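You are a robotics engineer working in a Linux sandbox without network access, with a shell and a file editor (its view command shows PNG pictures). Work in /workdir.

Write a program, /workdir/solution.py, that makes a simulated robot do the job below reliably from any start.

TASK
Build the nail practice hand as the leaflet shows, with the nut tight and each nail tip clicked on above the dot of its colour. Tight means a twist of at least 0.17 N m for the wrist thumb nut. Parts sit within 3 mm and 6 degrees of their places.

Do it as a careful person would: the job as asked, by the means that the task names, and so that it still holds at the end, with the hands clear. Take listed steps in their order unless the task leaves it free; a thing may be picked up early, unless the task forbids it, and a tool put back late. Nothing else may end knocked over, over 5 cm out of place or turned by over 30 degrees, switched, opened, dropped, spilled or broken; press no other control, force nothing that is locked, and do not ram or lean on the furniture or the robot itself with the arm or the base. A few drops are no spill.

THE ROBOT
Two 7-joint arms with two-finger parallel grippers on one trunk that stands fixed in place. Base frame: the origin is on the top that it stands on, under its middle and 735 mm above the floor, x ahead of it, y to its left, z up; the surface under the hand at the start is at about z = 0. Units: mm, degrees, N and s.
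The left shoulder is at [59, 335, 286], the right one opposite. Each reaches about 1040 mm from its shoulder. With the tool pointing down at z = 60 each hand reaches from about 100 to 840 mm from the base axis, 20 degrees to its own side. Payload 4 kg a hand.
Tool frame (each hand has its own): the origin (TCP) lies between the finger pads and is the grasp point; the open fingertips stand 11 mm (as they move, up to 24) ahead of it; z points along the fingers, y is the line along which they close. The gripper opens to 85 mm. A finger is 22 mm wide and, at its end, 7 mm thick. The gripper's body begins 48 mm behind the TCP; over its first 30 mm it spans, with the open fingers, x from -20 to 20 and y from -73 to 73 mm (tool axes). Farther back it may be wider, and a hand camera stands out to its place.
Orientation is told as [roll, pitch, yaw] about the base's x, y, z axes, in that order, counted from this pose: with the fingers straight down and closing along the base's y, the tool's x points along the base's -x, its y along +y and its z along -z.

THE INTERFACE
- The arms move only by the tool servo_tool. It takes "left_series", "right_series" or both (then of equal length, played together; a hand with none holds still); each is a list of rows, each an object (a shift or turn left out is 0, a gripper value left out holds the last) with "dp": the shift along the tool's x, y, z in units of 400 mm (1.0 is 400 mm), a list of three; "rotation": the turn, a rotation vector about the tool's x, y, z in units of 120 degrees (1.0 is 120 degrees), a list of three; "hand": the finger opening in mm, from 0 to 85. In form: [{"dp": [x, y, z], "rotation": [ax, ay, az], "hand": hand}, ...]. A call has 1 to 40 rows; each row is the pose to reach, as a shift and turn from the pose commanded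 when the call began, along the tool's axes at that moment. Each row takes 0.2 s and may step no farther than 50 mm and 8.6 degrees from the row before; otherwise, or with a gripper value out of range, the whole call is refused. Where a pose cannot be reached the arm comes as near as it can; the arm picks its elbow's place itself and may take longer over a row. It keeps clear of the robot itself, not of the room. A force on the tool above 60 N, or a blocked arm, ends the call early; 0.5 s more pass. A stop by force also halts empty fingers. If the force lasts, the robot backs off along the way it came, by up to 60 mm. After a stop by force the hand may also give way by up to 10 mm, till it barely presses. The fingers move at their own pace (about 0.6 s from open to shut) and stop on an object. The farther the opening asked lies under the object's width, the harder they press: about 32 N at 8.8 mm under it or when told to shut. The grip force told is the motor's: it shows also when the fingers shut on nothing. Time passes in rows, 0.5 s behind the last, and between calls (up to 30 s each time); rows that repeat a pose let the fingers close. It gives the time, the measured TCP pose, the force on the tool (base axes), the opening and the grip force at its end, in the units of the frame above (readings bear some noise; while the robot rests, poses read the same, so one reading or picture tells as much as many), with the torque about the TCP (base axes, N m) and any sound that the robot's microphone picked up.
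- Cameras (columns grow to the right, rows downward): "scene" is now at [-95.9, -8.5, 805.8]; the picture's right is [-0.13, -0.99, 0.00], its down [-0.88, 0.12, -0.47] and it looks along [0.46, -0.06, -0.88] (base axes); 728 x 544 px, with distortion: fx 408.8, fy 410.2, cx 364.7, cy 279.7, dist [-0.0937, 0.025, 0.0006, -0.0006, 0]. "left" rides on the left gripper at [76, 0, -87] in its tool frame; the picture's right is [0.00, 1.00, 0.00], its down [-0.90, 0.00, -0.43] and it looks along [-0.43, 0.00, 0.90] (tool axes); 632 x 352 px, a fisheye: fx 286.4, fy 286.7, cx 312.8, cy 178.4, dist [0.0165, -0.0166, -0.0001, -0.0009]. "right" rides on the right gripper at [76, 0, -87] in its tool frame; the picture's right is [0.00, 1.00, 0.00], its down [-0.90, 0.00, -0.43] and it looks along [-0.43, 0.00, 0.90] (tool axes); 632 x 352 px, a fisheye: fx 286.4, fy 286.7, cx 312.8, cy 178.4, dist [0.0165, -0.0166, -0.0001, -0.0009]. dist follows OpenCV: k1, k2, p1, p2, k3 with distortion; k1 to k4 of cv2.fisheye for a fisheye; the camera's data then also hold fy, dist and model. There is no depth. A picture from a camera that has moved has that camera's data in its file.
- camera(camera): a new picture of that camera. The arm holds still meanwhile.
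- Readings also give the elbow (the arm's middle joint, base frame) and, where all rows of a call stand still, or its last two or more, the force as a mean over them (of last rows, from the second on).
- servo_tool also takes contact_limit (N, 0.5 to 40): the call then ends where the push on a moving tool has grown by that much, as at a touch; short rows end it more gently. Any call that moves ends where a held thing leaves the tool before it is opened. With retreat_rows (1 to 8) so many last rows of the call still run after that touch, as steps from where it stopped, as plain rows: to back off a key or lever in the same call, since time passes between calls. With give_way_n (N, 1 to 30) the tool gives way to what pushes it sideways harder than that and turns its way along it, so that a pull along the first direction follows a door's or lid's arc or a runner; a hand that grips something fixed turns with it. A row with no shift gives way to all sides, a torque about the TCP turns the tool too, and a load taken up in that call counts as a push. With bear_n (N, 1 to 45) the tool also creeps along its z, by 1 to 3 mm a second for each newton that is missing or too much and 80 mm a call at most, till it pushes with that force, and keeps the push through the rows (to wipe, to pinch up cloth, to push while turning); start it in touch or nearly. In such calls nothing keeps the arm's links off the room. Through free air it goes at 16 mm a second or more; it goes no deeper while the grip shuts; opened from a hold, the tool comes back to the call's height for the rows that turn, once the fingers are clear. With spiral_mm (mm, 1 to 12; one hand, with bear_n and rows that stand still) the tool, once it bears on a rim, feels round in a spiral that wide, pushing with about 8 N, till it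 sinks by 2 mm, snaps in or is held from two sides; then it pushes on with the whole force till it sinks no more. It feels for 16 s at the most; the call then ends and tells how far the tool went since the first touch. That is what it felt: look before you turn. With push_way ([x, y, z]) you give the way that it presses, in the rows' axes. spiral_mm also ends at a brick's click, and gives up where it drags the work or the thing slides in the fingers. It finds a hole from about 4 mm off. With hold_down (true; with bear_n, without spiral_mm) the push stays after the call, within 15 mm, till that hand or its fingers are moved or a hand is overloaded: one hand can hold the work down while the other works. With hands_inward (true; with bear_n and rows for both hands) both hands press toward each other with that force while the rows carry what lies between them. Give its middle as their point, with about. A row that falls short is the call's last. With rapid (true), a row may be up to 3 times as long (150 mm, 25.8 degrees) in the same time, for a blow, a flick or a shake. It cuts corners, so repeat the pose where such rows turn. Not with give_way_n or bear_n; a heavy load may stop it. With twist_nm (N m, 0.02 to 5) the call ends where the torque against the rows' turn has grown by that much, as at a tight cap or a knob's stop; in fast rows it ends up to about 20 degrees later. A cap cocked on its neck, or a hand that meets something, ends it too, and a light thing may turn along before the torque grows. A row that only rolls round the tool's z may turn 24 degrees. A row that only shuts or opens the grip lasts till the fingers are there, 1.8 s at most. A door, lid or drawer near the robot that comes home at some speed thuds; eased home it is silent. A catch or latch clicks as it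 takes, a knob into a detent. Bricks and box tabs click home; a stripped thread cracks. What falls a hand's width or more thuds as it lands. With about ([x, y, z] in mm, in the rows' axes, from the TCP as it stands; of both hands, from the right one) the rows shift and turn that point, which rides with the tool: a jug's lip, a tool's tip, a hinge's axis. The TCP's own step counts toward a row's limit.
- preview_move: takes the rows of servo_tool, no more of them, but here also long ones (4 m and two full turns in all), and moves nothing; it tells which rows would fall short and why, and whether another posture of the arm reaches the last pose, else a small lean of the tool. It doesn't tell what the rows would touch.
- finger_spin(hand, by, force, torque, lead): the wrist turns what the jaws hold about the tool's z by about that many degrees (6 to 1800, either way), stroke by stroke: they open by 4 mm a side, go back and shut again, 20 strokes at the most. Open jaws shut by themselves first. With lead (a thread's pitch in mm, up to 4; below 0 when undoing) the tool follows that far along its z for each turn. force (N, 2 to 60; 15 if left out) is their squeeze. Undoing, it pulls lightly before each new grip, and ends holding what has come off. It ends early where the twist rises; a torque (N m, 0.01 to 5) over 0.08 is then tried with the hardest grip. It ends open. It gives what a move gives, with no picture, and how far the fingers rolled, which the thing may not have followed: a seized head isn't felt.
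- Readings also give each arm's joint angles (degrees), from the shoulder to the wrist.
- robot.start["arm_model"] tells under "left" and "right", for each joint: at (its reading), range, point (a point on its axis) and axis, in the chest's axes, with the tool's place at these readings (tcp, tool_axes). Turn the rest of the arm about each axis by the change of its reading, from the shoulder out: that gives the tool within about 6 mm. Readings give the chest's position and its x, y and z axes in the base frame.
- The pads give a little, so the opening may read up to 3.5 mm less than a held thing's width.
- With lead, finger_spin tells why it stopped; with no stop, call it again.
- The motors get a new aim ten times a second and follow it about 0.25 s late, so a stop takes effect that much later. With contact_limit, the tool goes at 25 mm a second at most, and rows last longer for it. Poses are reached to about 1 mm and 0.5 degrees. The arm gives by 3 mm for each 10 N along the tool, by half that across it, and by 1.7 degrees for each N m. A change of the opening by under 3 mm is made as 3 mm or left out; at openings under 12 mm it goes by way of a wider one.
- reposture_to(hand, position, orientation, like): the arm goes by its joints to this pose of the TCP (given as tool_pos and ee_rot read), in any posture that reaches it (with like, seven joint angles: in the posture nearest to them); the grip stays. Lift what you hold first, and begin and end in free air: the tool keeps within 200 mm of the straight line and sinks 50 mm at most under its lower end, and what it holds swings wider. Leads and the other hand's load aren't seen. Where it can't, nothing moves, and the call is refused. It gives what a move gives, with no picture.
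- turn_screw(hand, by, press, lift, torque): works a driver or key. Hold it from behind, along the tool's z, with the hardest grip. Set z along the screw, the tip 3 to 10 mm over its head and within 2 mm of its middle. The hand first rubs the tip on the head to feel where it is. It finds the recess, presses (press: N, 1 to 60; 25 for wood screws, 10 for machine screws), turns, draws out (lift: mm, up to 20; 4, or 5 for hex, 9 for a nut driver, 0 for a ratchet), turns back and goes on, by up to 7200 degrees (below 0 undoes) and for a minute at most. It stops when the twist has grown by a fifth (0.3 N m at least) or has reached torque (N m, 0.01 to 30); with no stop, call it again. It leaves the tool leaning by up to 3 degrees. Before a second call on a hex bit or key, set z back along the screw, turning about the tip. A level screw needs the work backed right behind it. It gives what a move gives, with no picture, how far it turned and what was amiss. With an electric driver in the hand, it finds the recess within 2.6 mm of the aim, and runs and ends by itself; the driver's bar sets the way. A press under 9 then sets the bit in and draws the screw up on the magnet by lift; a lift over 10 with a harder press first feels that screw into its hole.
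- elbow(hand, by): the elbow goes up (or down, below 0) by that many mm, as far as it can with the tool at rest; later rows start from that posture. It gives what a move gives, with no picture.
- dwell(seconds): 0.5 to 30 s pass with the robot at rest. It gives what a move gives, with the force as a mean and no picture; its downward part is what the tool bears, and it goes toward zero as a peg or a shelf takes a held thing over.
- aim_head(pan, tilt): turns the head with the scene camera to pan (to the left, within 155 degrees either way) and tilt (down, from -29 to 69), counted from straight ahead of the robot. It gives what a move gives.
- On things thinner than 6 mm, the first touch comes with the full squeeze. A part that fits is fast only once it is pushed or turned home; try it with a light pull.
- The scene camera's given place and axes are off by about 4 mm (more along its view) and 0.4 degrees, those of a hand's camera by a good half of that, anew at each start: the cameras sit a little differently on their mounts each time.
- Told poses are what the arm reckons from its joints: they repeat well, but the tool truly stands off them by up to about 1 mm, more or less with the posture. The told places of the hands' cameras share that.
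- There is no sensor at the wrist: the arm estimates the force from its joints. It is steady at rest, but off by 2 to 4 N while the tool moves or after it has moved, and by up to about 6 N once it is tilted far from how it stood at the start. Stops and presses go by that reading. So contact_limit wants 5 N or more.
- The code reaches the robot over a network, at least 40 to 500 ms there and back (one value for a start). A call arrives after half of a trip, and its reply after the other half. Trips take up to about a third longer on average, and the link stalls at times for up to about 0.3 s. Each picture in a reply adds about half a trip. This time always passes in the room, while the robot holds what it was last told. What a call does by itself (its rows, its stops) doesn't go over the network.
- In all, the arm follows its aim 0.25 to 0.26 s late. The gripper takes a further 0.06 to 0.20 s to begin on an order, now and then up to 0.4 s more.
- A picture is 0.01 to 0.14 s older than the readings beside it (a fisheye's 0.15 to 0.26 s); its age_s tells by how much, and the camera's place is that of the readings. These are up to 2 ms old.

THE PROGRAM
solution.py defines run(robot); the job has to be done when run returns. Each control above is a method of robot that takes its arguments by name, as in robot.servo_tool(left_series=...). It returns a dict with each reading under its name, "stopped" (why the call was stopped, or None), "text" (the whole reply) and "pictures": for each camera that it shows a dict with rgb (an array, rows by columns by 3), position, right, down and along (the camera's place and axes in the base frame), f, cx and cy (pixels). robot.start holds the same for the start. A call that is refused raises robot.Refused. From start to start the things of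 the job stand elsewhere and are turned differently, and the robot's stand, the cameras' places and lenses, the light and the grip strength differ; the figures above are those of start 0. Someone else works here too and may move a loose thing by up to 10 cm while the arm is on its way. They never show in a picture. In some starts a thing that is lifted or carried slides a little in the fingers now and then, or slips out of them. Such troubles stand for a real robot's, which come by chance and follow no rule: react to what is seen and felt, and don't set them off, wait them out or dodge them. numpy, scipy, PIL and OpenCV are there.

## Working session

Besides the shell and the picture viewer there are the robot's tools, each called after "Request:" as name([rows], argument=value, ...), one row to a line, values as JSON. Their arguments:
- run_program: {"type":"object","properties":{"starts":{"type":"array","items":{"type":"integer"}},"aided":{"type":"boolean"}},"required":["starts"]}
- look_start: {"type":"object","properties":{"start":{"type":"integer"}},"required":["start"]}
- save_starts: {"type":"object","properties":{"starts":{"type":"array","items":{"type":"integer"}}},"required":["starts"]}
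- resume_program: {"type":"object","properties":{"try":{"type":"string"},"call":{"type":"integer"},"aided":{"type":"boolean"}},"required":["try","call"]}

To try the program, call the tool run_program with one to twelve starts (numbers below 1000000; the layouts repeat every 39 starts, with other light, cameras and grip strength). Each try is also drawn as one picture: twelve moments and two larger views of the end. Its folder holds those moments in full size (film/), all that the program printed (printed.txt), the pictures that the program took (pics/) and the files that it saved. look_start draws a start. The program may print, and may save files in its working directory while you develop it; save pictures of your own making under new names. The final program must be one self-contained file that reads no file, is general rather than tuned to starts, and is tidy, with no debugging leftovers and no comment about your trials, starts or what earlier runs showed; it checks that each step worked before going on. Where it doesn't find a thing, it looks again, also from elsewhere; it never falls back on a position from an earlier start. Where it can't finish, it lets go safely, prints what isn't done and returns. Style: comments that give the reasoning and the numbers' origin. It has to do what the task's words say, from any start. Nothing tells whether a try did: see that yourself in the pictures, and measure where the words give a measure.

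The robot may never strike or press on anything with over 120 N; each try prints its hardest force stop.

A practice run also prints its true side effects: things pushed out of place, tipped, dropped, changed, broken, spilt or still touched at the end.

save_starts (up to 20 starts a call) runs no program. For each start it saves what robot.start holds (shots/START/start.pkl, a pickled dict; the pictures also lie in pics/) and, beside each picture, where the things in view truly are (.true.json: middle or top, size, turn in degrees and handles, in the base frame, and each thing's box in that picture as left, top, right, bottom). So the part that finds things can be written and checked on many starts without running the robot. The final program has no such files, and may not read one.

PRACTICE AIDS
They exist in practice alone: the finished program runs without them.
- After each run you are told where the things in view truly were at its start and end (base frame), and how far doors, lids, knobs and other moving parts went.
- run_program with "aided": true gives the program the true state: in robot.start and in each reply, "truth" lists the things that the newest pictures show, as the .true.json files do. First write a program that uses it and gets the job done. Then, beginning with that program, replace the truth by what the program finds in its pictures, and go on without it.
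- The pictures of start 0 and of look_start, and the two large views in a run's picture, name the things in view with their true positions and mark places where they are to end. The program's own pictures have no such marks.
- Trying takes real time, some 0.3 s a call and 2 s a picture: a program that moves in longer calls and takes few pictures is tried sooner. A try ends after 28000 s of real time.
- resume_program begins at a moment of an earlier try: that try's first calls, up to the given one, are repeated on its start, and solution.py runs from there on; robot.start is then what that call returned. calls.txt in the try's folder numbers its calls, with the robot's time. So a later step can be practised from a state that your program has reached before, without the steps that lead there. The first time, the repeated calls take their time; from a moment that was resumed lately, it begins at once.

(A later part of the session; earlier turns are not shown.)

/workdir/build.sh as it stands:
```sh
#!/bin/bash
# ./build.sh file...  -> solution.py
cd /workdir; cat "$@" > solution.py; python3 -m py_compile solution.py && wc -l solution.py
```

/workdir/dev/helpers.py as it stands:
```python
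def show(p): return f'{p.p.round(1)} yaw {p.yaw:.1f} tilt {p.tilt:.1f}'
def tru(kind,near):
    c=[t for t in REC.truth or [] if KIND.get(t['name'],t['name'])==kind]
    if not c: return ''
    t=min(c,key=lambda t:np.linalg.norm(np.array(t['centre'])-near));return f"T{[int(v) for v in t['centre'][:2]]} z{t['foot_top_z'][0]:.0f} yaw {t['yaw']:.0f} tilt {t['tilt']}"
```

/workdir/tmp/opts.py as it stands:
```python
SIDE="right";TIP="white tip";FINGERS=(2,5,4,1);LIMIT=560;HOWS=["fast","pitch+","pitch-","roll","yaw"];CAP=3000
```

```bash
cd /workdir; wc -l src/*.py dev/*.py | tail -60; cat mk.sh mkx.sh; ls runs | tail -8
```

```text
    18 dev/elbowstat.py
    26 dev/entry.py
    49 dev/geo.py
    22 dev/handset.py
    17 dev/handstat.py
     5 dev/helpers.py
    12 dev/hist.py
    12 dev/kin.py
    47 dev/lay.py
    10 dev/leaf.py
    41 dev/lib.py
    32 dev/lib0.py
    32 dev/lib1.py
    19 dev/m1.py
    32 dev/m2.py
    46 dev/m3.py
    45 dev/m4.py
    45 dev/m5.py
    27 dev/restv.py
    16 dev/resume.py
    20 dev/resume2.py
    17 dev/sf2.py
    19 dev/sf3.py
    11 dev/sf4.py
    15 dev/sf5.py
    14 dev/sf6.py
    73 dev/shapefit.py
     9 dev/sheet.py
    12 dev/sitstat.py
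    19 dev/slips.py
    35 dev/t_fall.py
    45 dev/t_fallplan.py
    29 dev/t_find.py
    37 dev/t_hand.py
    21 dev/t_how.py
    23 dev/t_plan.py
    73 dev/t_route.py
    15 dev/t_scene.py
    24 dev/t_socket.py
    16 dev/t_survey.py
    14 dev/t_tip.py
    31 dev/tiperr.py
    15 dev/tips.py
    11 dev/tipset.py
    32 dev/tipstat.py
    41 dev/turns.py
    20 dev/twist.py
    18 dev/undef.py
    10 dev/v1.py
    21 dev/v2.py
    25 dev/v3.py
    24 dev/verdict.py
    38 dev/wrap.py
   100 dev/x1.py
    33 dev/x2.py
    82 dev/x3.py
    51 dev/x4.py
    33 dev/x5.py
    26 dev/xbase.py
  4929 total
#!/bin/bash
cd /workdir; ./build.sh src/[0-8]*.py dev/helpers.py dev/wrap.py
#!/bin/bash
cd /workdir; echo "$2" > tmp/opts.py; ./build.sh src/[0-8]*.py dev/helpers.py dev/$1.py tmp/opts.py dev/wrap.py
037_start58
037_start59
037_start60
037_start62
038_start5
039_start5
040_start5
041_start5
```

```bash
cd /workdir; cat src/75_mount.py
```

```text
# --------------------------------------------------------------------------
# Putting the parts on
# --------------------------------------------------------------------------
NUT_LEAD_IN = 6.5  # a nut that is only set on the stud stands this much over its seat
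PINCH_PUSH, PINCH_SINK = 26.0, 2.0  # a tip clicks within 1 mm; with more it is sliding up between the pads
NUT_TWIST = 0.24  # N m: the 0.17 asked for, and room for the error of the wrist's estimate


def seats_for(tips):
    """All seats in the leaflet's order; `tips` are the kinds of tip from the thumb to the little finger."""
    holes, middle = np.c_[PIN_HOLES[::-1], (0, 0)], np.zeros((1, 3))
    palm = Seat("palm", PALM_ON_REST, None, holes, STUD_TOP - REST_TOP)
    fingers = [Seat(kind, PALM_ON_REST * flat(*peg, LEDGE, direction) * flat(*-ring_of(kind)), palm,
                    np.array([ring_of(kind), tenon_of(kind)]), PEG_TOP - LEDGE) for kind, peg, direction, _ in DIGITS]
    back = Seat("back", PALM_ON_REST.raised(BLOCK_TOP), None, holes, STUD_TOP - REST_TOP - BLOCK_TOP)
    nut = Seat("nut", back.pose * flat(*PIN_HOLES[1], BACK_TOP), back, middle, back.depth - BACK_TOP)
    nails = [Seat(tip, finger.pose * flat(0, tenon_of(finger.kind)[1] - SOCKET, NAIL_BED), finger, middle, 3.0)
             for tip, finger in zip(tips, fingers)]
    # The jaws need room beside a finger, so those that have the least between their neighbours go first.
    return [palm, *(fingers[k] for k in (4, 1, 0, 3, 2)), back, nut, *nails]


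def sight_seat(cell, arm, hover, seat):
    """(true pose of the seat, last picture). The hand ends at `hover`."""
    pictures = cell.two_views(arm, hover, (cell.rest * seat.pose).out(seat.focus))
    rest = cell.confirm_rest(pictures)
    target = rest * seat.pose
    if seat.base:  # on their pins and in their cradles the parts have about a millimetre of play
        base, anchor = rest * seat.base.pose, target.out(seat.focus[0])
        found = cell.measure(pictures, seat.base, base, level_spread(1.5, turn=2.0), reach=4)
        print("  base", seat.base.kind, base.step_to(found.pose), f"{found.match:.2f} {found.seen:.2f}", tru(seat.base.kind, base.p), show(found.pose))  # DEV
        if found.match < 0.35:
            raise Trouble(f"the {seat.base.kind} is not in its place")
        target = target.shifted(found.pose.out(base.into(anchor)) - anchor)
    if seat.kind == "nut":  # it has the least play of all
        stud = fit(pictures, SHAPES["stud"], target, level_spread(1.5, 0.05, 0.05), reach=2.5)
        print("  stud", target.step_to(stud.pose)[:2], f"{stud.match:.2f} {stud.seen:.2f}")  # DEV
        target = stud.pose if stud.match > 0.5 else target
    return target, pictures[-1]


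def aim_at(cell, arm, seat):
    """Hover over the seat, and find the tool pose that puts the held part there."""
    target = cell.rest * seat.pose
    target, picture = sight_seat(cell, arm, levelled(target, CARRY_HEIGHT) * arm.held.pose.inverse(), seat)
    if in_hand(arm, picture) < 0.3:
        raise Trouble(f"the {seat.kind} has shifted in the jaws")
    return target * arm.held.pose.inverse()


def offsets_round(radius):
    """Sideways offsets to try in turn when a part misses its peg."""
    return [np.zeros(3)] + [radius * ring * toward(angle + 45 * ring) for ring in (1, 2) for angle in (0, 180, 90, 270)]


def set_on(cell, arm, seat):
    """Lower the held part onto its pins, peg or stud, and let go."""
    proud = NUT_LEAD_IN + 1 if seat.kind == "nut" else 0.0
    for offset in [np.zeros(3)] + offsets_round(1.1):
        tool = aim_at(cell, arm, seat).shifted(offset)
        arm.line(tool.raised(seat.depth + 4), rest=1)
        free = arm.force  # DEV
        short = lower(arm, tool.raised(proud - 2.5)) - 2.5
        print("  down", round(short, 1), tool.step_to(arm.pose), arm.force - free, arm.reading("ft_torque"))  # DEV
        if short < (1.8 if seat.kind == "nut" else 4.5):  # a part that misses its pin stays 8 mm or more too high
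            let_go(arm, 7.0)
            return withdraw(arm)
        arm.line(arm.aim.raised(seat.depth + 6))
    raise Trouble(f"the {seat.kind} doesn't go on")


def set_on_back(cell, part, holds, seat):
    """Carry the back with both hands, and steer it down over the stud and the guide pin by sight."""
    clamp = Clamp(cell, part, holds)
    hover = carry_poses(part.pose, cell.rest * seat.pose)[-1] * holds[0].tool
    target = sight_seat(cell, holds[0].arm, hover, seat)[0]  # first, for the back will hide the pins

    def steer(height, offset):
        """Gives how much higher the back ends than it should."""
        clamp.move(levelled(target.shifted(offset), height) * clamp.sight()[0].inverse() * clamp.frame, step=3.0)
        return clamp.sight()[0].p[2] - height

    try:
        clamp.take()
        clamp.carry(target)
        cell.confirm_rest([clamp.sight()[1]])
        for offset in offsets_round(1.3)[:5]:
            steer(CARRY_HEIGHT - 4, offset)
            # The jaws end level with the back's underside, so it drops the last 4 mm onto the palm.
            if all(steer(height, offset) < 3.5 for height in (STUD_TOP - 7, GUIDE_TOP - 5)):
                return clamp.open()
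            clamp.move(clamp.frame.raised(CARRY_HEIGHT - clamp.frame.p[2]), step=6.0)
        raise Trouble("the back doesn't go onto its pins")
    except Outdated:
        raise
    except Trouble:
        for hold in holds:
            hold.arm.setbacks.append((target * hold.tool).R)
        if holds[0].arm.held:
            clamp.put_back()
        raise


def find_tenon(cell, arm, tool, along):
    """Touch the finger here and there till the held tip sinks over the tenon. Gives whether it has.

    Sunk it stands about 0.5 mm over `tool`, and on the tenon's top 1.7 mm more. Differences of height are felt
    much better than heights are seen, so the first touch misses on purpose.
    """
    snaps, heights = cell.snaps, []
    for offset in [5 * along, *offsets_round(1.2), 3.5 * along]:
        arm.line(tool.shifted(offset).raised(6), rest=2)
        free = arm.force  # DEV
        arm.line(tool.shifted(offset).raised(min(np.median(heights) - 3, 0) if heights else 0), step=2.0, rest=2, pressing=True)
        touched = arm.pose
        heights.append(touched.p[2] - tool.p[2])
        print("  touch", tool.shifted(offset).step_to(arm.pose), arm.force - free, cell.snaps - snaps)  # DEV
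        if cell.snaps > snaps or (heights[:-1] and heights[-1] < np.clip(max(heights) - 1.1, 1.1, 2.2)):
            return True
        arm.line(touched.raised(6 - heights[-1]), rest=1)
        if cell.snaps > snaps:  # it clicked at the last moment, and would take the whole hand along
            arm.line(touched, rest=1, pressing=True)
            return True
    return False


def set_on_tip(cell, arm, seat):
    """Find the tenon with the tip's socket, push the tip home and let go."""
    snaps, tool = cell.snaps, aim_at(cell, arm, seat)
    unloaded = arm.force
    if not find_tenon(cell, arm, tool, (cell.rest * seat.pose).R[:, 1]):
        arm.held.pose, cell.taken_from = arm.held.pose * HALF_TURN, cell.taken_from * HALF_TURN
        arm.held.either_way = False
        raise Trouble(f"the {seat.kind} finds no tenon, and may be the wrong way round")
    if cell.snaps == snaps:
        push(cell, arm, unloaded, PINCH_PUSH, PINCH_SINK)
    let_go(arm, 7.0)
    withdraw(arm)
    seat.fast = cell.snaps > snaps


def bears_tip(picture, kind, pose):
    """A bare finger's end has much the outline of a nail tip, so the colour has to tell."""
    top = tip_colour(picture, pose)
    if kind != "white tip":
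        return colour_gaps(top)[kind] < 1.25
    skin = np.median(picture.colours(picture.pixels(pose.out(circle(0, 22, 2, 2.5, 8)))[None])[0], 0)
    top, skin = ((colour - colour.mean()) / colour.max() for colour in (top, skin))
    return np.linalg.norm(top - skin) > 0.5 * np.linalg.norm(skin)


def sits(cell, seat, pictures):
    """The part's true pose if it is seen at its seat, else None."""
    pose = cell.confirm_rest(pictures) * seat.pose
    heights = (0, NUT_LEAD_IN) if seat.kind == "nut" else (0, 5) if seat.kind == "back" else (0,)
    found = best_of(cell.measure(pictures, seat, pose.raised(height), level_spread(2, 1.5, 3), reach=3) for height in heights)
    if seat.kind in TIPS:  # till it has clicked, it can turn by some 10 degrees on its tenon
        found = cell.measure(pictures, seat, found.pose, level_spread(1.5, 1.0, 10), reach=2.5)
    print("  sits", seat.kind, pose.step_to(found.pose), f"{found.match:.2f} {found.seen:.2f}", tru(seat.kind, found.pose.p), "wanted", show(pose), seat.kind in TIPS and bears_tip(pictures[-1], seat.kind, found.pose))  # DEV
    too_high = found.pose.p[2] - pose.p[2] > max(heights) + 3.2  # seated parts are seen up to 2.3 mm high
    if found.match < 0.42 or too_high or differ(found.pose, pose, *((6, 20) if seat.kind in TIPS else (3, 6))):
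        return None
    return found.pose if seat.kind not in TIPS or bears_tip(pictures[-1], seat.kind, found.pose) else None


def approach_seated(cell, seat, holds, opening):
    """Hover over a part that is on its seat, with the easiest of the holds. Gives (that hold, the part's true pose)."""
    pose = cell.rest * seat.pose
    holds = usable(cell, seat, pose, holds, margin=0.3)
    if not holds:
        raise Trouble(f"no arm gets at the {seat.kind} on the hand")
    hold = holds[0]
    pose = sits(cell, seat, cell.two_views(hold.arm, (pose * hold.tool).raised(HOVER), pose.out(seat.focus), opening))
    if pose is None:
        raise Trouble(f"the {seat.kind} is not on its seat")
    return hold, levelled(pose)


def tighten(cell, seat):
    """Spin the nut down its 6 turns of thread, 1 mm each, till the twist is reached."""
    hold, pose = approach_seated(cell, seat, [hold for hold in pinches(cell, "nut") if hold.mounts], 35.0)
    arm, tool = hold.arm, pose * hold.tool
    if lower(arm, tool) > 1.5:
        raise Trouble("the jaws don't get down beside the nut")
    for _ in range(6):
        reply = arm.command("finger_spin", by=1800, force=20, torque=NUT_TWIST, lead=1.0)
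        print("  spin", arm.pose.p, arm.force, tool.p)  # DEV
        if reply["stopped"]:
            break
    arm.set_jaws(max(arm.opening, 32))
    withdraw(arm)
    pose = sits(cell, seat, [cell.photo(arm)])
    if "torque asked for" not in (reply["stopped"] or "") or pose is None or pose.p[2] > seat.pose.p[2] + 3:
        raise Trouble(f"the nut is not tight: {reply['stopped']}")


def set_on_anew(cell, seat):
    """Take a tip off its finger again, and set it on once more."""
    hold, pose = approach_seated(cell, seat, [hold for hold in pinches(cell, seat.kind) if hold.mounts], 23.0)
    if lower(hold.arm, pose * hold.tool) > 1.5:
        raise Trouble(f"the jaws don't get down beside the {seat.kind}")
    cell.built.remove(seat)
    cell.loose.append(Part(seat.kind, pose, either_way=False))
    grasp(cell, cell.loose[-1], hold)
    set_on_tip(cell, hold.arm, seat)
    cell.built.append(seat)


def press_home(cell, seat):
    """Press a tip that has not clicked in the jaws; a push fit takes 45 N at the most."""
    for tries_left in (2, 1, 0):
        hold, pose = approach_seated(cell, seat, presses(cell, seat.kind), 0.0)
        if not (tries_left and differ(pose, cell.rest * seat.pose, 2.5, 3.5)):
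            break
        set_on_anew(cell, seat)  # for it would click on as askew as it sits
        if seat.fast:
            return
    snaps = cell.snaps
    arm, tool = hold.arm, pose * hold.tool
    lower(arm, tool.raised(4))
    push(cell, arm, arm.force, 46.0)
    arm.line(tool.raised(HOVER), step=10.0, rest=1)
    if cell.snaps == snaps:
        raise Trouble(f"the {seat.kind} doesn't click on")
```

```bash
cd /workdir; cat src/80_job.py; cat src/70_skills.py
```

```text
# --------------------------------------------------------------------------
# The job
# --------------------------------------------------------------------------
MOST_TROUBLES, MOST_ROUNDS = 7, 25  # for one part


def prepare(cell):
    """Find the large things, calibrate the hands' cameras on the rest, and read its dots."""
    for arm in cell.arms:  # nothing is known of the table yet, so go straight up first
        arm.rise()
    for attempts_left in (3, 2, 1, 0):
        try:
            survey(cell)
            cell.seats = seats_for(read_dots(cell, [picture for arm in cell.arms for picture in calibrate(cell, arm)]))
            return
        except Trouble as trouble:
            if not attempts_left:
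                raise
            print(f"Looking again: {trouble}.")


def next_move(cell, seat):
    """The next thing to do toward filling this seat."""
    if not cell.stock_taken:  # all parts have to be known, for the jaws must keep clear of them
        for tray in cell.trays:
            glance(cell, tray.pose.p, 270)
        search(cell, cell.wanted(), (250,))
        cell.stock_taken = True
    count = cell.wanted()[seat.kind]  # two fingers are alike, but one that has fallen may lie in the other's way
    search(cell, [seat.kind] * (count if seat.kind in cell.astray else 1), (250, 180))
    parts = sorted((part for part in cell.loose if part.kind == seat.kind), key=lambda part: -part.score)
    if not parts:
        cell.mirages, cell.loose = [], [part for part in cell.loose if not part.askew]
        cell.astray.add(seat.kind)
        raise Trouble(f"the {seat.kind} is not to be found")
    parts = [part for part in parts[:count] if outside(cell.rest, REST_SIZE, part.pose.p) < 20] or parts[:count]
    if seat.kind in cell.astray and not all(examine(cell, part) for part in parts):
        raise Outdated(f"the {seat.kind} is not where it seemed to be")
    errands = [Errand(cell, part, seat.pose) for part in parts]
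    for margin in (2.0, 1.0, 0.3):
        moves = [move for errand in errands if (move := errand.next_move(margin))]
        if moves:
            return min(moves, key=lambda move: move.how != "mount")
    # Other parts may be in the way: take the nearest one elsewhere.
    place = parts[0].pose.p
    for other in sorted(cell.loose, key=lambda part: np.linalg.norm(part.pose.p - place))[1:5]:
        its_seat = next(each for each in cell.seats if each.kind == other.kind)
        if np.linalg.norm(other.pose.p - place) < 280 and (move := Errand(cell, other, its_seat.pose).stopover(1.0, place)):
            return move
    cell.forget(parts[0])
    raise Trouble(f"no arm gets hold of the {seat.kind}")


def carry_out(cell, move, seat):
    part, hold = move.part, move.holds[0]
    print(f"-- {move.how} {part.kind}", [(h.arm.side, np.round(heading_and_lean(part.pose * h.tool)).tolist()) for h in move.holds], move.goal and show(move.goal), len(REC.log))  # DEV
    if move.how == "slide":
        return slide(cell, part, hold, move.goal)
    if part.kind == "back":
        set_on_back(cell, part, move.holds, seat)
    else:
        pick(cell, part, hold)
        if move.how == "carry":
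            return put_down(cell, hold.arm, move.goal)
        if move.how == "turn":
            return turn_over(cell, hold.arm)
        (set_on_tip if part.kind in TIPS else set_on)(cell, hold.arm, seat)
    cell.built.append(seat)
    if sits(cell, seat, [cell.photo(hold.arm)]) is None:
        raise Trouble(f"the {seat.kind} is not seen on its seat")


def free_hands(cell):
    """Put back what is held, or else set it down on the spot, and lift the hands clear."""
    for arm in cell.arms:
        if arm.held:
            try:
                put_down(cell, arm, cell.taken_from)
            except Trouble as trouble:
                print(f"Letting go here: {trouble}.")
        if arm.held:
            lower(arm, arm.pose.raised(-150))
            part = let_go(arm, 8.0)
            cell.last_seen[part.kind] = part.pose.p
        if arm.lowest(arm.pose, arm.opening) < CARRY_HEIGHT:
            if arm.reading("gripper_force") > 5:
                arm.set_jaws(min(arm.opening + 8, WIDE_OPEN))
            withdraw(arm, 50)


def inspect(cell, seat):
    """Whether the part is on its seat, seen from close by with empty hands."""
    picture = cell.look_at((cell.rest * seat.pose).p, 160)
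    return picture is not None and sits(cell, seat, [picture]) is not None


def recover(cell, seat):
    """After a trouble: empty the hands, find the rest again, and see whether the part is on or not."""
    free_hands(cell)
    for attempts_left in (2, 1, 0):
        try:
            survey(cell)
            picture = cell.look_at(cell.rest.p + REST_TOP * UP, 230)
            if picture:
                cell.check_rest([picture])
            break
        except Trouble as trouble:
            if not attempts_left:
                raise Lost(trouble) from None
    if seat in cell.built:
        cell.built.remove(seat)
    if inspect(cell, seat):
        cell.built.append(seat)
    else:
        cell.astray.add(seat.kind)
    cell.upset = False


def install(cell, seat):
    """Fetch a part, put it on and fasten it, however many tries that takes within reason."""
    troubles = 0
    for arm in cell.arms:
        arm.setbacks.clear()
    for _ in range(MOST_ROUNDS):
        try:
            if cell.upset:
                recover(cell, seat)
            if seat not in cell.built:
                carry_out(cell, next_move(cell, seat), seat)
            if seat in cell.built:
                if not seat.fast and seat.kind in ("nut", *TIPS):
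                    (tighten if seat.kind == "nut" else press_home)(cell, seat)
                seat.fast = True
                return
        except Lost:
            raise
        except Outdated as news:
            print(f"Planning anew: {news}.")
        except Exception as trouble:  # a fit that breaks down is met like any other trouble: by looking again
            if not isinstance(trouble, Trouble): print("CRASH", _tb.format_exc())  # DEV
            print(f"Trying again: {trouble}.")
            for arm in cell.arms:
                arm.setbacks.append(arm.aim.R)
            troubles, cell.upset = troubles + 1, True
            if troubles == MOST_TROUBLES:
                break
    raise Trouble(f"the {seat.kind} could not be put on")


def stand_clear(cell):
    try:
        free_hands(cell)
        for arm in cell.arms:
            arm.park()
    except Trouble as trouble:
        print(f"The arms stay where they are: {trouble}.")


def run(robot):
    cell = Cell(robot)
    try:
        prepare(cell)
        for seat in cell.seats:
            print("==", seat.kind, len(REC.log))  # DEV
            try:
                install(cell, seat)
            except Trouble as trouble:
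                if seat.kind not in TIPS or isinstance(trouble, Lost):  # no later step needs a tip
                    raise
                print(f"Going on without it: {trouble}.")
    except Exception as trouble:  # whatever the cause, the hands have to let go safely
        if not isinstance(trouble, Trouble): print("CRASH", _tb.format_exc())  # DEV
        print(f"Stopping: {trouble}.")
    stand_clear(cell)
    left = [seat.kind for seat in cell.seats if not (seat.fast and seat in cell.built)] if cell.seats else KIT
    print(f"Not done: {', '.join(left)}." if left else "The hand is built, its nut tight and all tips clicked on.")


# --------------------------------------------------------------------------
# Handling the loose parts
# --------------------------------------------------------------------------
HOVER = 40.0  # over a hold: the pads clear the parts, and the camera still sees them large


def measure_lying(cell, part, pictures):
    """Measure a loose part from close by; what turns out to be something else is struck off the list."""
    guess = levelled(part.pose, cell.ground(part.pose.p))
    pictures = cell.masked(pictures, guess.p, part)
    found = fit_lying(pictures, part.kind, guess)
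    if part.kind in TIPS and part.either_way:
        turned = fit_lying(pictures, part.kind, levelled(found.pose, guess.p[2]) * HALF_TURN)
        print(f"  ways {merit(found):.3f} {merit(turned):.3f}")  # DEV
        found = turned if merit(turned) > merit(found) + 0.02 else found
    print("  located", part.kind, show(found.pose), f"{found.match:.2f} {found.seen:.2f} {found.scatter:.2f}", tru(part.kind, part.pose.p))  # DEV
    if found.match < least_match(part.kind, 0) - 0.15:
        cell.forget(part, mirage=True)
        raise Outdated(f"the {part.kind} is not where it was")
    part.pose = flat(*found.pose.p, guess.yaw if part.kind == "nut" else found.pose.yaw)  # the nut is round
    part.score = found.match
    clear = [picture for picture in pictures if picture.shows(part.pose.out(footprint(part.kind))).all()]
    if part.kind in TIPS and clear:
        gaps = colour_gaps(tip_colour(clear[0], part.pose))
        likeliest = min((kind for kind in TIPS if kind in cell.wanted()), key=gaps.get)
        print("  colour", {k: round(float(v), 1) for k, v in gaps.items() if v < 2})  # DEV
        if gaps[likeliest] < gaps[part.kind] - 0.5:
            part.kind = likeliest
            raise Outdated(f"seen from close by, this is the {likeliest}")
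    lying = levelled(part.pose, guess.p[2])
    if part.on_dome:
        part.pose = lying
    elif part.kind in cell.astray and shows_socket(clear, part.kind, lying):
        part.pose, part.on_dome = lying, True
        raise Outdated(f"the {part.kind} lies on its dome")


def measure_askew(cell, part, pictures):
    guess, lean = rolled(part.pose, part.roll), 0.05 if part.kind in TIPS else 2.0
    found = fit(pictures, SHAPES[part.kind], guess, [3, 3, 2, lean, lean, 4], reach=4)
    print("  askew", part.kind, guess.step_to(found.pose), f"{found.match:.2f} {found.seen:.2f}", tru(part.kind, part.pose.p))  # DEV
    if found.match < LEAST_ASKEW - 0.1:
        cell.forget(part, mirage=True)
        raise Outdated(f"the {part.kind} is not where it was")
    part.lie_askew(found.pose)


def locate(cell, part, hold, opening):
    """Measure a loose part and what lies round it, and end hovering over the hold."""
    planned = part.pose
    pictures = cell.two_views(hold.arm, (planned * hold.tool).raised(HOVER), planned.out(points_of(part.kind)), opening)
    take_stock(cell, pictures[0], but=part)
    (measure_askew if part.askew else measure_lying)(cell, part, pictures)
    if differ(planned, part.pose, 4, 8):
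        raise Outdated(f"the {part.kind} lies otherwise than planned for")


def lower(arm, goal, limit=8.0):
    """Go down to the goal till something is met. Gives the height left to go."""
    if arm.aim.p[2] - goal.p[2] > 22:
        arm.line(goal.raised(16), contact_limit=limit + 6, step=20.0)
    if arm.pose.p[2] - goal.p[2] < 22:
        arm.line(goal, step=4.0, rest=1, contact_limit=limit)
    return arm.pose.p[2] - goal.p[2]


def withdraw(arm, height=HOVER):
    arm.line(arm.pose.raised(height), rest=1, step=15.0)


def roomy_opening(cell, part, pose, hold):
    """As wide as the things round the part allow."""
    play = next((play for play in (14, 10) if jaw_gap(cell, part, pose * hold.tool, hold.width, play) > 1.5), 6)
    return min(hold.width + play, WIDE_OPEN)


def grasp(cell, part, hold):
    """Close the jaws on a loose part, measure how it sits between them, and lift it."""
    arm = hold.arm
    arm.follow([arm.aim] * 3, opening=max(hold.width - 15, 0), pressing=True)  # 9 mm under it gives the full grip
    if abs(arm.opening - hold.width) > 2.5:
        cell.forget(part, mirage=True)
        raise Trouble(f"the jaws closed to {arm.opening} mm on the {part.kind}")
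    if not part.overturned:  # closing shifts and turns the part only toward the middle between the jaws
        found = cell.measure([cell.photo(arm)], part, part.pose, [0.5, 2, 0.05, 0.05, 0.05, 4], 3, axes=turn_z(arm.pose.yaw))
        print("  gripped", arm.opening, arm.reading("gripper_force"), part.pose.step_to(found.pose), f"{found.match:.2f}")  # DEV
        part.pose = found.pose
    cell.forget(part)
    arm.held, arm.grip, part.pose = part, arm.opening, arm.pose.inverse() * part.pose
    arm.line(arm.aim.raised(HOVER), step=12.0)


def pick(cell, part, hold):
    """Take a part from where it lies."""
    arm = hold.arm
    locate(cell, part, hold, roomy_opening(cell, part, part.pose, hold))
    if not usable(cell, part, part.pose, [hold], margin=0.2):
        raise Outdated(f"there is no room for the jaws beside the {part.kind}")
    arm.set_jaws(roomy_opening(cell, part, part.pose, hold))
    tool = part.pose * hold.tool
    if lower(arm, tool) > 1.5:
        raise Trouble(f"the jaws don't get down beside the {part.kind}")
    print("  at grip", tool.step_to(arm.pose), arm.force)  # DEV
    if part.kind in TIPS:  # pictures tell its height to a millimetre only, a touch on the ground to a third of that
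        arm.line(tool.raised(-3.5), step=2.0, rest=1, pressing=True)
        rise = (arm.lowest(arm.pose, arm.opening) - part.pose.p[2]) * UP
        print("  ground", rise[2].round(1), arm.force, round(part.pose.p[2], 1))  # DEV
        part.pose = part.pose.shifted(rise)
        arm.line(tool.shifted(rise), rest=2, pressing=True)
    cell.taken_from = part.pose
    grasp(cell, part, hold)


def in_hand(arm, picture):
    """Measure the held part anew: it may have slid along the pads, or swung between them. Gives the match."""
    part, solids = arm.held, SHAPES[arm.held.kind]
    picture, guess, axes = picture.without(solids), arm.pose * part.pose, turn_z(arm.pose.yaw)
    # A tip shifts by a millimetre or so as it is lifted, and is too small for a picture to tell its height and pitch.
    creep, swing = (2.0, 0.1) if part.kind in TIPS else (0.4, 1.0)
    found = fit([picture], solids, guess, [creep, 0.6, 0.2 * swing, 0.5, swing, 1], reach=2, axes=axes)
    slid = fit([picture], solids, guess, [5, 1, 2 * swing, 1, 8 * swing, 2], reach=8, axes=axes)
    slid = fit([picture], solids, slid.pose, [2, 1, swing, 1, 4 * swing, 1], reach=2.5, axes=axes)
    for f in (found, slid): d = guess.step_to(f.pose); print("  in hand", d[:3] @ axes, d[3:] @ axes, f"{f.match:.2f} {f.seen:.2f} {f.scatter:.2f}", show(f.pose), tru(part.kind, guess.p))  # DEV
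    if slid.match > found.match + 0.12:
        found = slid
    part.pose = arm.pose.inverse() * found.pose
    return found.match


def let_go(arm, play):
    """Take off any push, then open the jaws a little. Gives the part, with its pose in the base frame."""
    part, tool = arm.held, arm.pose
    if np.linalg.norm(arm.aim.p - tool.p) > 2:
        arm.line(tool, rest=1, pressing=True)
    arm.held, part.pose = None, tool * part.pose
    arm.follow([tool] * 3, opening=min(arm.grip + play, WIDE_OPEN), pressing=True)
    return part


def put_down(cell, arm, pose):
    cell.go(arm, pose.raised(HOVER) * arm.held.pose.inverse())
    if not arm.held.overturned:
        in_hand(arm, cell.photo(arm))
    lower(arm, pose.raised(-1.5) * arm.held.pose.inverse(), limit=6.0)
    part = let_go(arm, 8.0)
    part.pose = levelled(part.pose, pose.p[2])
    cell.loose.append(part)
    withdraw(arm)


def turn_over(cell, arm):
    """Stand the held part on its end in a tray, 25 degrees toward its underside, and let it topple."""
    part = arm.held
    length, held = np.ptp(points_of(part.kind)[:, 1]), rolled(part.pose, 180 if part.on_dome else part.roll)
    way = -np.sign(held.R[2, 1])  # along the part's y: the end that points away from the gripper goes down
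    standing = flat(0, 0, 0).nudged(np.array([0, 0, 0, 65 * way, 0, 0])) * held.inverse()
    standing = standing.raised(TRAY_FLOOR + 3 - arm.lowest(standing, arm.grip))
    landing = footprint(part.kind) + (0, 0.3 * length * way, TRAY_FLOOR)

    def cost_of(spot):
        tool = spot * standing
        if cell.gap(spot.out(landing)) < 9 or jaw_gap(cell, None, tool, arm.grip, length) < 1:
            return np.inf
        return max(arm.discomfort(tool), arm.discomfort(tool.raised(HOVER))) + np.linalg.norm(tool.p - arm.pose.p) / 30

    spot = min((tray.pose * flat(x, y, 0, yaw) for tray in cell.trays
                for x in range(-80, 81, 40) for y in (-60, 0, 60) for yaw in range(0, 360, 30)), key=cost_of)
    if np.isinf(cost_of(spot)):
        raise Trouble(f"there is no room to turn the {part.kind} over")
    cell.go(arm, (spot * standing).raised(HOVER))
    lower(arm, spot * standing)
    let_go(arm, length)
    cell.last_seen[part.kind] = spot.p
    withdraw(arm)


def push(cell, arm, unloaded, force, most=np.inf):
    """Push straight down till the force is reached, a snap is heard, or the tool has sunk by `most`."""
    snaps, start = cell.snaps, arm.pose
    for _ in range(14):
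        load = arm.force - unloaded
        if cell.snaps > snaps or load[2] > force - 2 or start.p[2] - arm.pose.p[2] > most:
            break
        # The arm gives 3.3 N a mm at most. It also bends sideways under load, which would jam a fit if not followed.
        shift = np.r_[0.2 * load[:2], -np.clip((force - load[2]) / 3.3, 1.5, 4)]
        arm.line(arm.aim.shifted(shift), step=1.5, rest=2, pressing=True)
        print("  push", arm.pose.p, arm.force - unloaded, cell.snaps - snaps)  # DEV


def slide(cell, part, hold, goal):
    """Slide a part by pressing on it: the pads hold on it better than it does on the ground."""
    arm = hold.arm
    locate(cell, part, hold, hold.width)
    start, top, goal = part.pose, part.pose * hold.tool, levelled(goal, part.pose.p[2])
    if lower(arm, top.raised(3)) > 2:
        raise Trouble(f"the jaws meet something over the {part.kind}")
    unloaded = arm.force
    arm.line(top.raised(-3 if part.kind in TIPS else -4), step=2.0, rest=2, pressing=True)  # the arm gives: some 5 N
    path = between(start, goal, 6.0, 2.0)
    if part.kind in LARGE:
        push(cell, arm, unloaded, 12.0)  # so that its own weight adds little to its friction
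        if abs(wrap(goal.yaw - start.yaw)) > 0.3 * np.linalg.norm(goal.p - start.p):
            # On the spot the ground resists a turn more than the pads can, but hardly while the part goes in circles.
            path = [pose.shifted(np.clip(cell.gap(pose.out(footprint(part.kind)), but=part) - 2, 0, 7) * toward(45 * k))
                    for k, pose in enumerate(path)]
    print("  pressed", top.step_to(arm.pose), arm.force - unloaded)  # DEV
    pressed = start.inverse() * arm.aim
    rows = [pose * pressed for pose in path + [goal] * 3]
    for k in range(0, len(rows), 40):
        if arm.follow(rows[k:k + 40], pressing=True):
            break
    print("  slid", start.step_to(goal), arm.force - unloaded)  # DEV
    withdraw(arm)
    part.pose = goal
    cell.forget(part)  # it may have lagged behind
    glance(cell, goal.p, 220)
    print("  now", show(goal), tru(part.kind, goal.p))  # DEV


class Clamp:
    """The back between both hands. `frame` is the pose that they are told to hold it at."""

    def __init__(self, cell, part, holds):
        self.cell, self.part, self.holds, self.frame = cell, part, holds, part.pose
        self.arms = [hold.arm for hold in holds]
        middles = [hold.tool.out((0, 0, fingertip_reach(hold.width))) * (1, 1, 0) for hold in holds]
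        inward = (middles[1] - middles[0]) / np.linalg.norm(middles[1] - middles[0])
        self.inward, self.gap = [inward, -inward], CLAMP_PLAY
        self.unloaded = None  # the force readings before the hands close in
        self.fell_short = False

    def tools(self, frame, gap):
        return [frame * hold.tool.shifted(-gap * way) for hold, way in zip(self.holds, self.inward)]

    def move(self, frame, gap=None, step=12.0, **options):
        frames = between(self.frame, frame, step, 3.0)
        stages = list(zip(frames, np.linspace(self.gap, self.gap if gap is None else gap, len(frames) + 1)[1:]))
        for k in range(0, len(stages), 30):
            self.frame, self.gap = stages[k:k + 30][-1]
            rows = [self.tools(*stage) for stage in stages[k:k + 30]] + [self.tools(self.frame, self.gap)] * 3
            series = {f"{arm.side}_series": arm.rows(poses) for arm, poses in zip(self.arms, zip(*rows))}
            stopped = self.cell.call("servo_tool", **series, **options)["stopped"]
            self.fell_short |= "out of reach" in self.cell.readings["text"]
            for arm, tool in zip(self.arms, rows[-1]):
                arm.aim = arm.pose if stopped else tool
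            if stopped:
                raise Trouble(f"the hands were stopped round the back: {stopped}")
        print("  clamp", show(frame), round(self.gap, 1), *[(arm.aim.step_to(arm.pose), arm.force) for arm in self.arms])  # DEV

    def squeeze(self):
        return np.mean([(unloaded - arm.force) @ (self.frame.R @ way)
                        for arm, unloaded, way in zip(self.arms, self.unloaded, self.inward)])

    def take(self):
        (lead, mate), cell, part = self.arms, self.cell, self.part
        locate(cell, part, self.holds[0], CLAMP_OPENING)
        if not all(usable(cell, part, part.pose, [hold], play=0, margin=2.0) for hold in self.holds):
            raise Outdated("there is no room for the jaws beside the back")
        self.frame = part.pose.raised(HOVER)
        near, far = self.tools(self.frame, self.gap)
        lead.line(near)
        approaches = self.tools(self.frame.raised(25), 30.0)[1], far  # the roomier one may be out of reach
        if not any(mate.travel(tool, CLAMP_OPENING) for tool in approaches):
            raise Trouble(f"the {mate.side} arm finds no way to the back")
        mate.line(far)
        self.move(part.pose.raised(14))
        self.move(part.pose, step=4.0, contact_limit=10)
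        self.unloaded = [arm.force for arm in self.arms]
        for gap in (-3.0, -6.0, -8.0, -10.0):  # the arms give by about half a millimetre a newton
            self.move(self.frame, gap=gap)
            print("  squeeze", round(self.squeeze(), 1))  # DEV
            if self.squeeze() > 13:
                break
        found = cell.measure([cell.photo(lead)], part, part.pose, level_spread(2, height=0.05, turn=3), reach=4)
        print("  clamped", part.pose.step_to(found.pose), f"{found.match:.2f} {found.seen:.2f}")  # DEV
        if self.squeeze() < 6 or found.match < 0.45:
            self.open()
            raise Trouble("the hands get no hold of the back")
        cell.forget(part)
        cell.taken_from = self.frame
        lead.held, lead.grip, part.pose = part, 0.0, lead.pose.inverse() * found.pose

    def carry(self, goal):
        """To over the goal, by way of the carrying height."""
        path = carry_poses(self.frame, goal)
        self.move(path[0])
        self.sight()
        self.move(path[-1])

    def sight(self):
        """(true pose of the back, picture)."""
        lead, solids = self.arms[0], SHAPES["back"]
        picture, guess = self.cell.photo(lead), lead.pose * self.part.pose
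        found = fit([picture.without(solids)], solids, guess, [2, 2, 2, 2, 2, 2], reach=5)
        print("  back", guess.step_to(found.pose), f"{found.match:.2f} {found.seen:.2f} squeeze {self.squeeze():.0f}", show(found.pose), tru("back", found.pose.p))  # DEV
        if self.fell_short:
            raise Trouble("an arm doesn't reach all the way with the back")
        if found.match < 0.4 or found.pose.tilt > 12 or differ(found.pose, self.frame, 12, 8):
            raise Trouble("the back has slipped between the hands")
        self.part.pose = lead.pose.inverse() * found.pose
        return found.pose, picture

    def put_back(self):
        path = carry_poses(self.frame, self.cell.taken_from)
        try:
            for pose in (path[0], path[-1], self.cell.taken_from.raised(3)):
                self.move(pose)
        finally:
            self.open()

    def open(self):
        self.arms[0].held = None
        self.move(self.frame, gap=CLAMP_PLAY)
        self.move(self.frame.raised(50))
```

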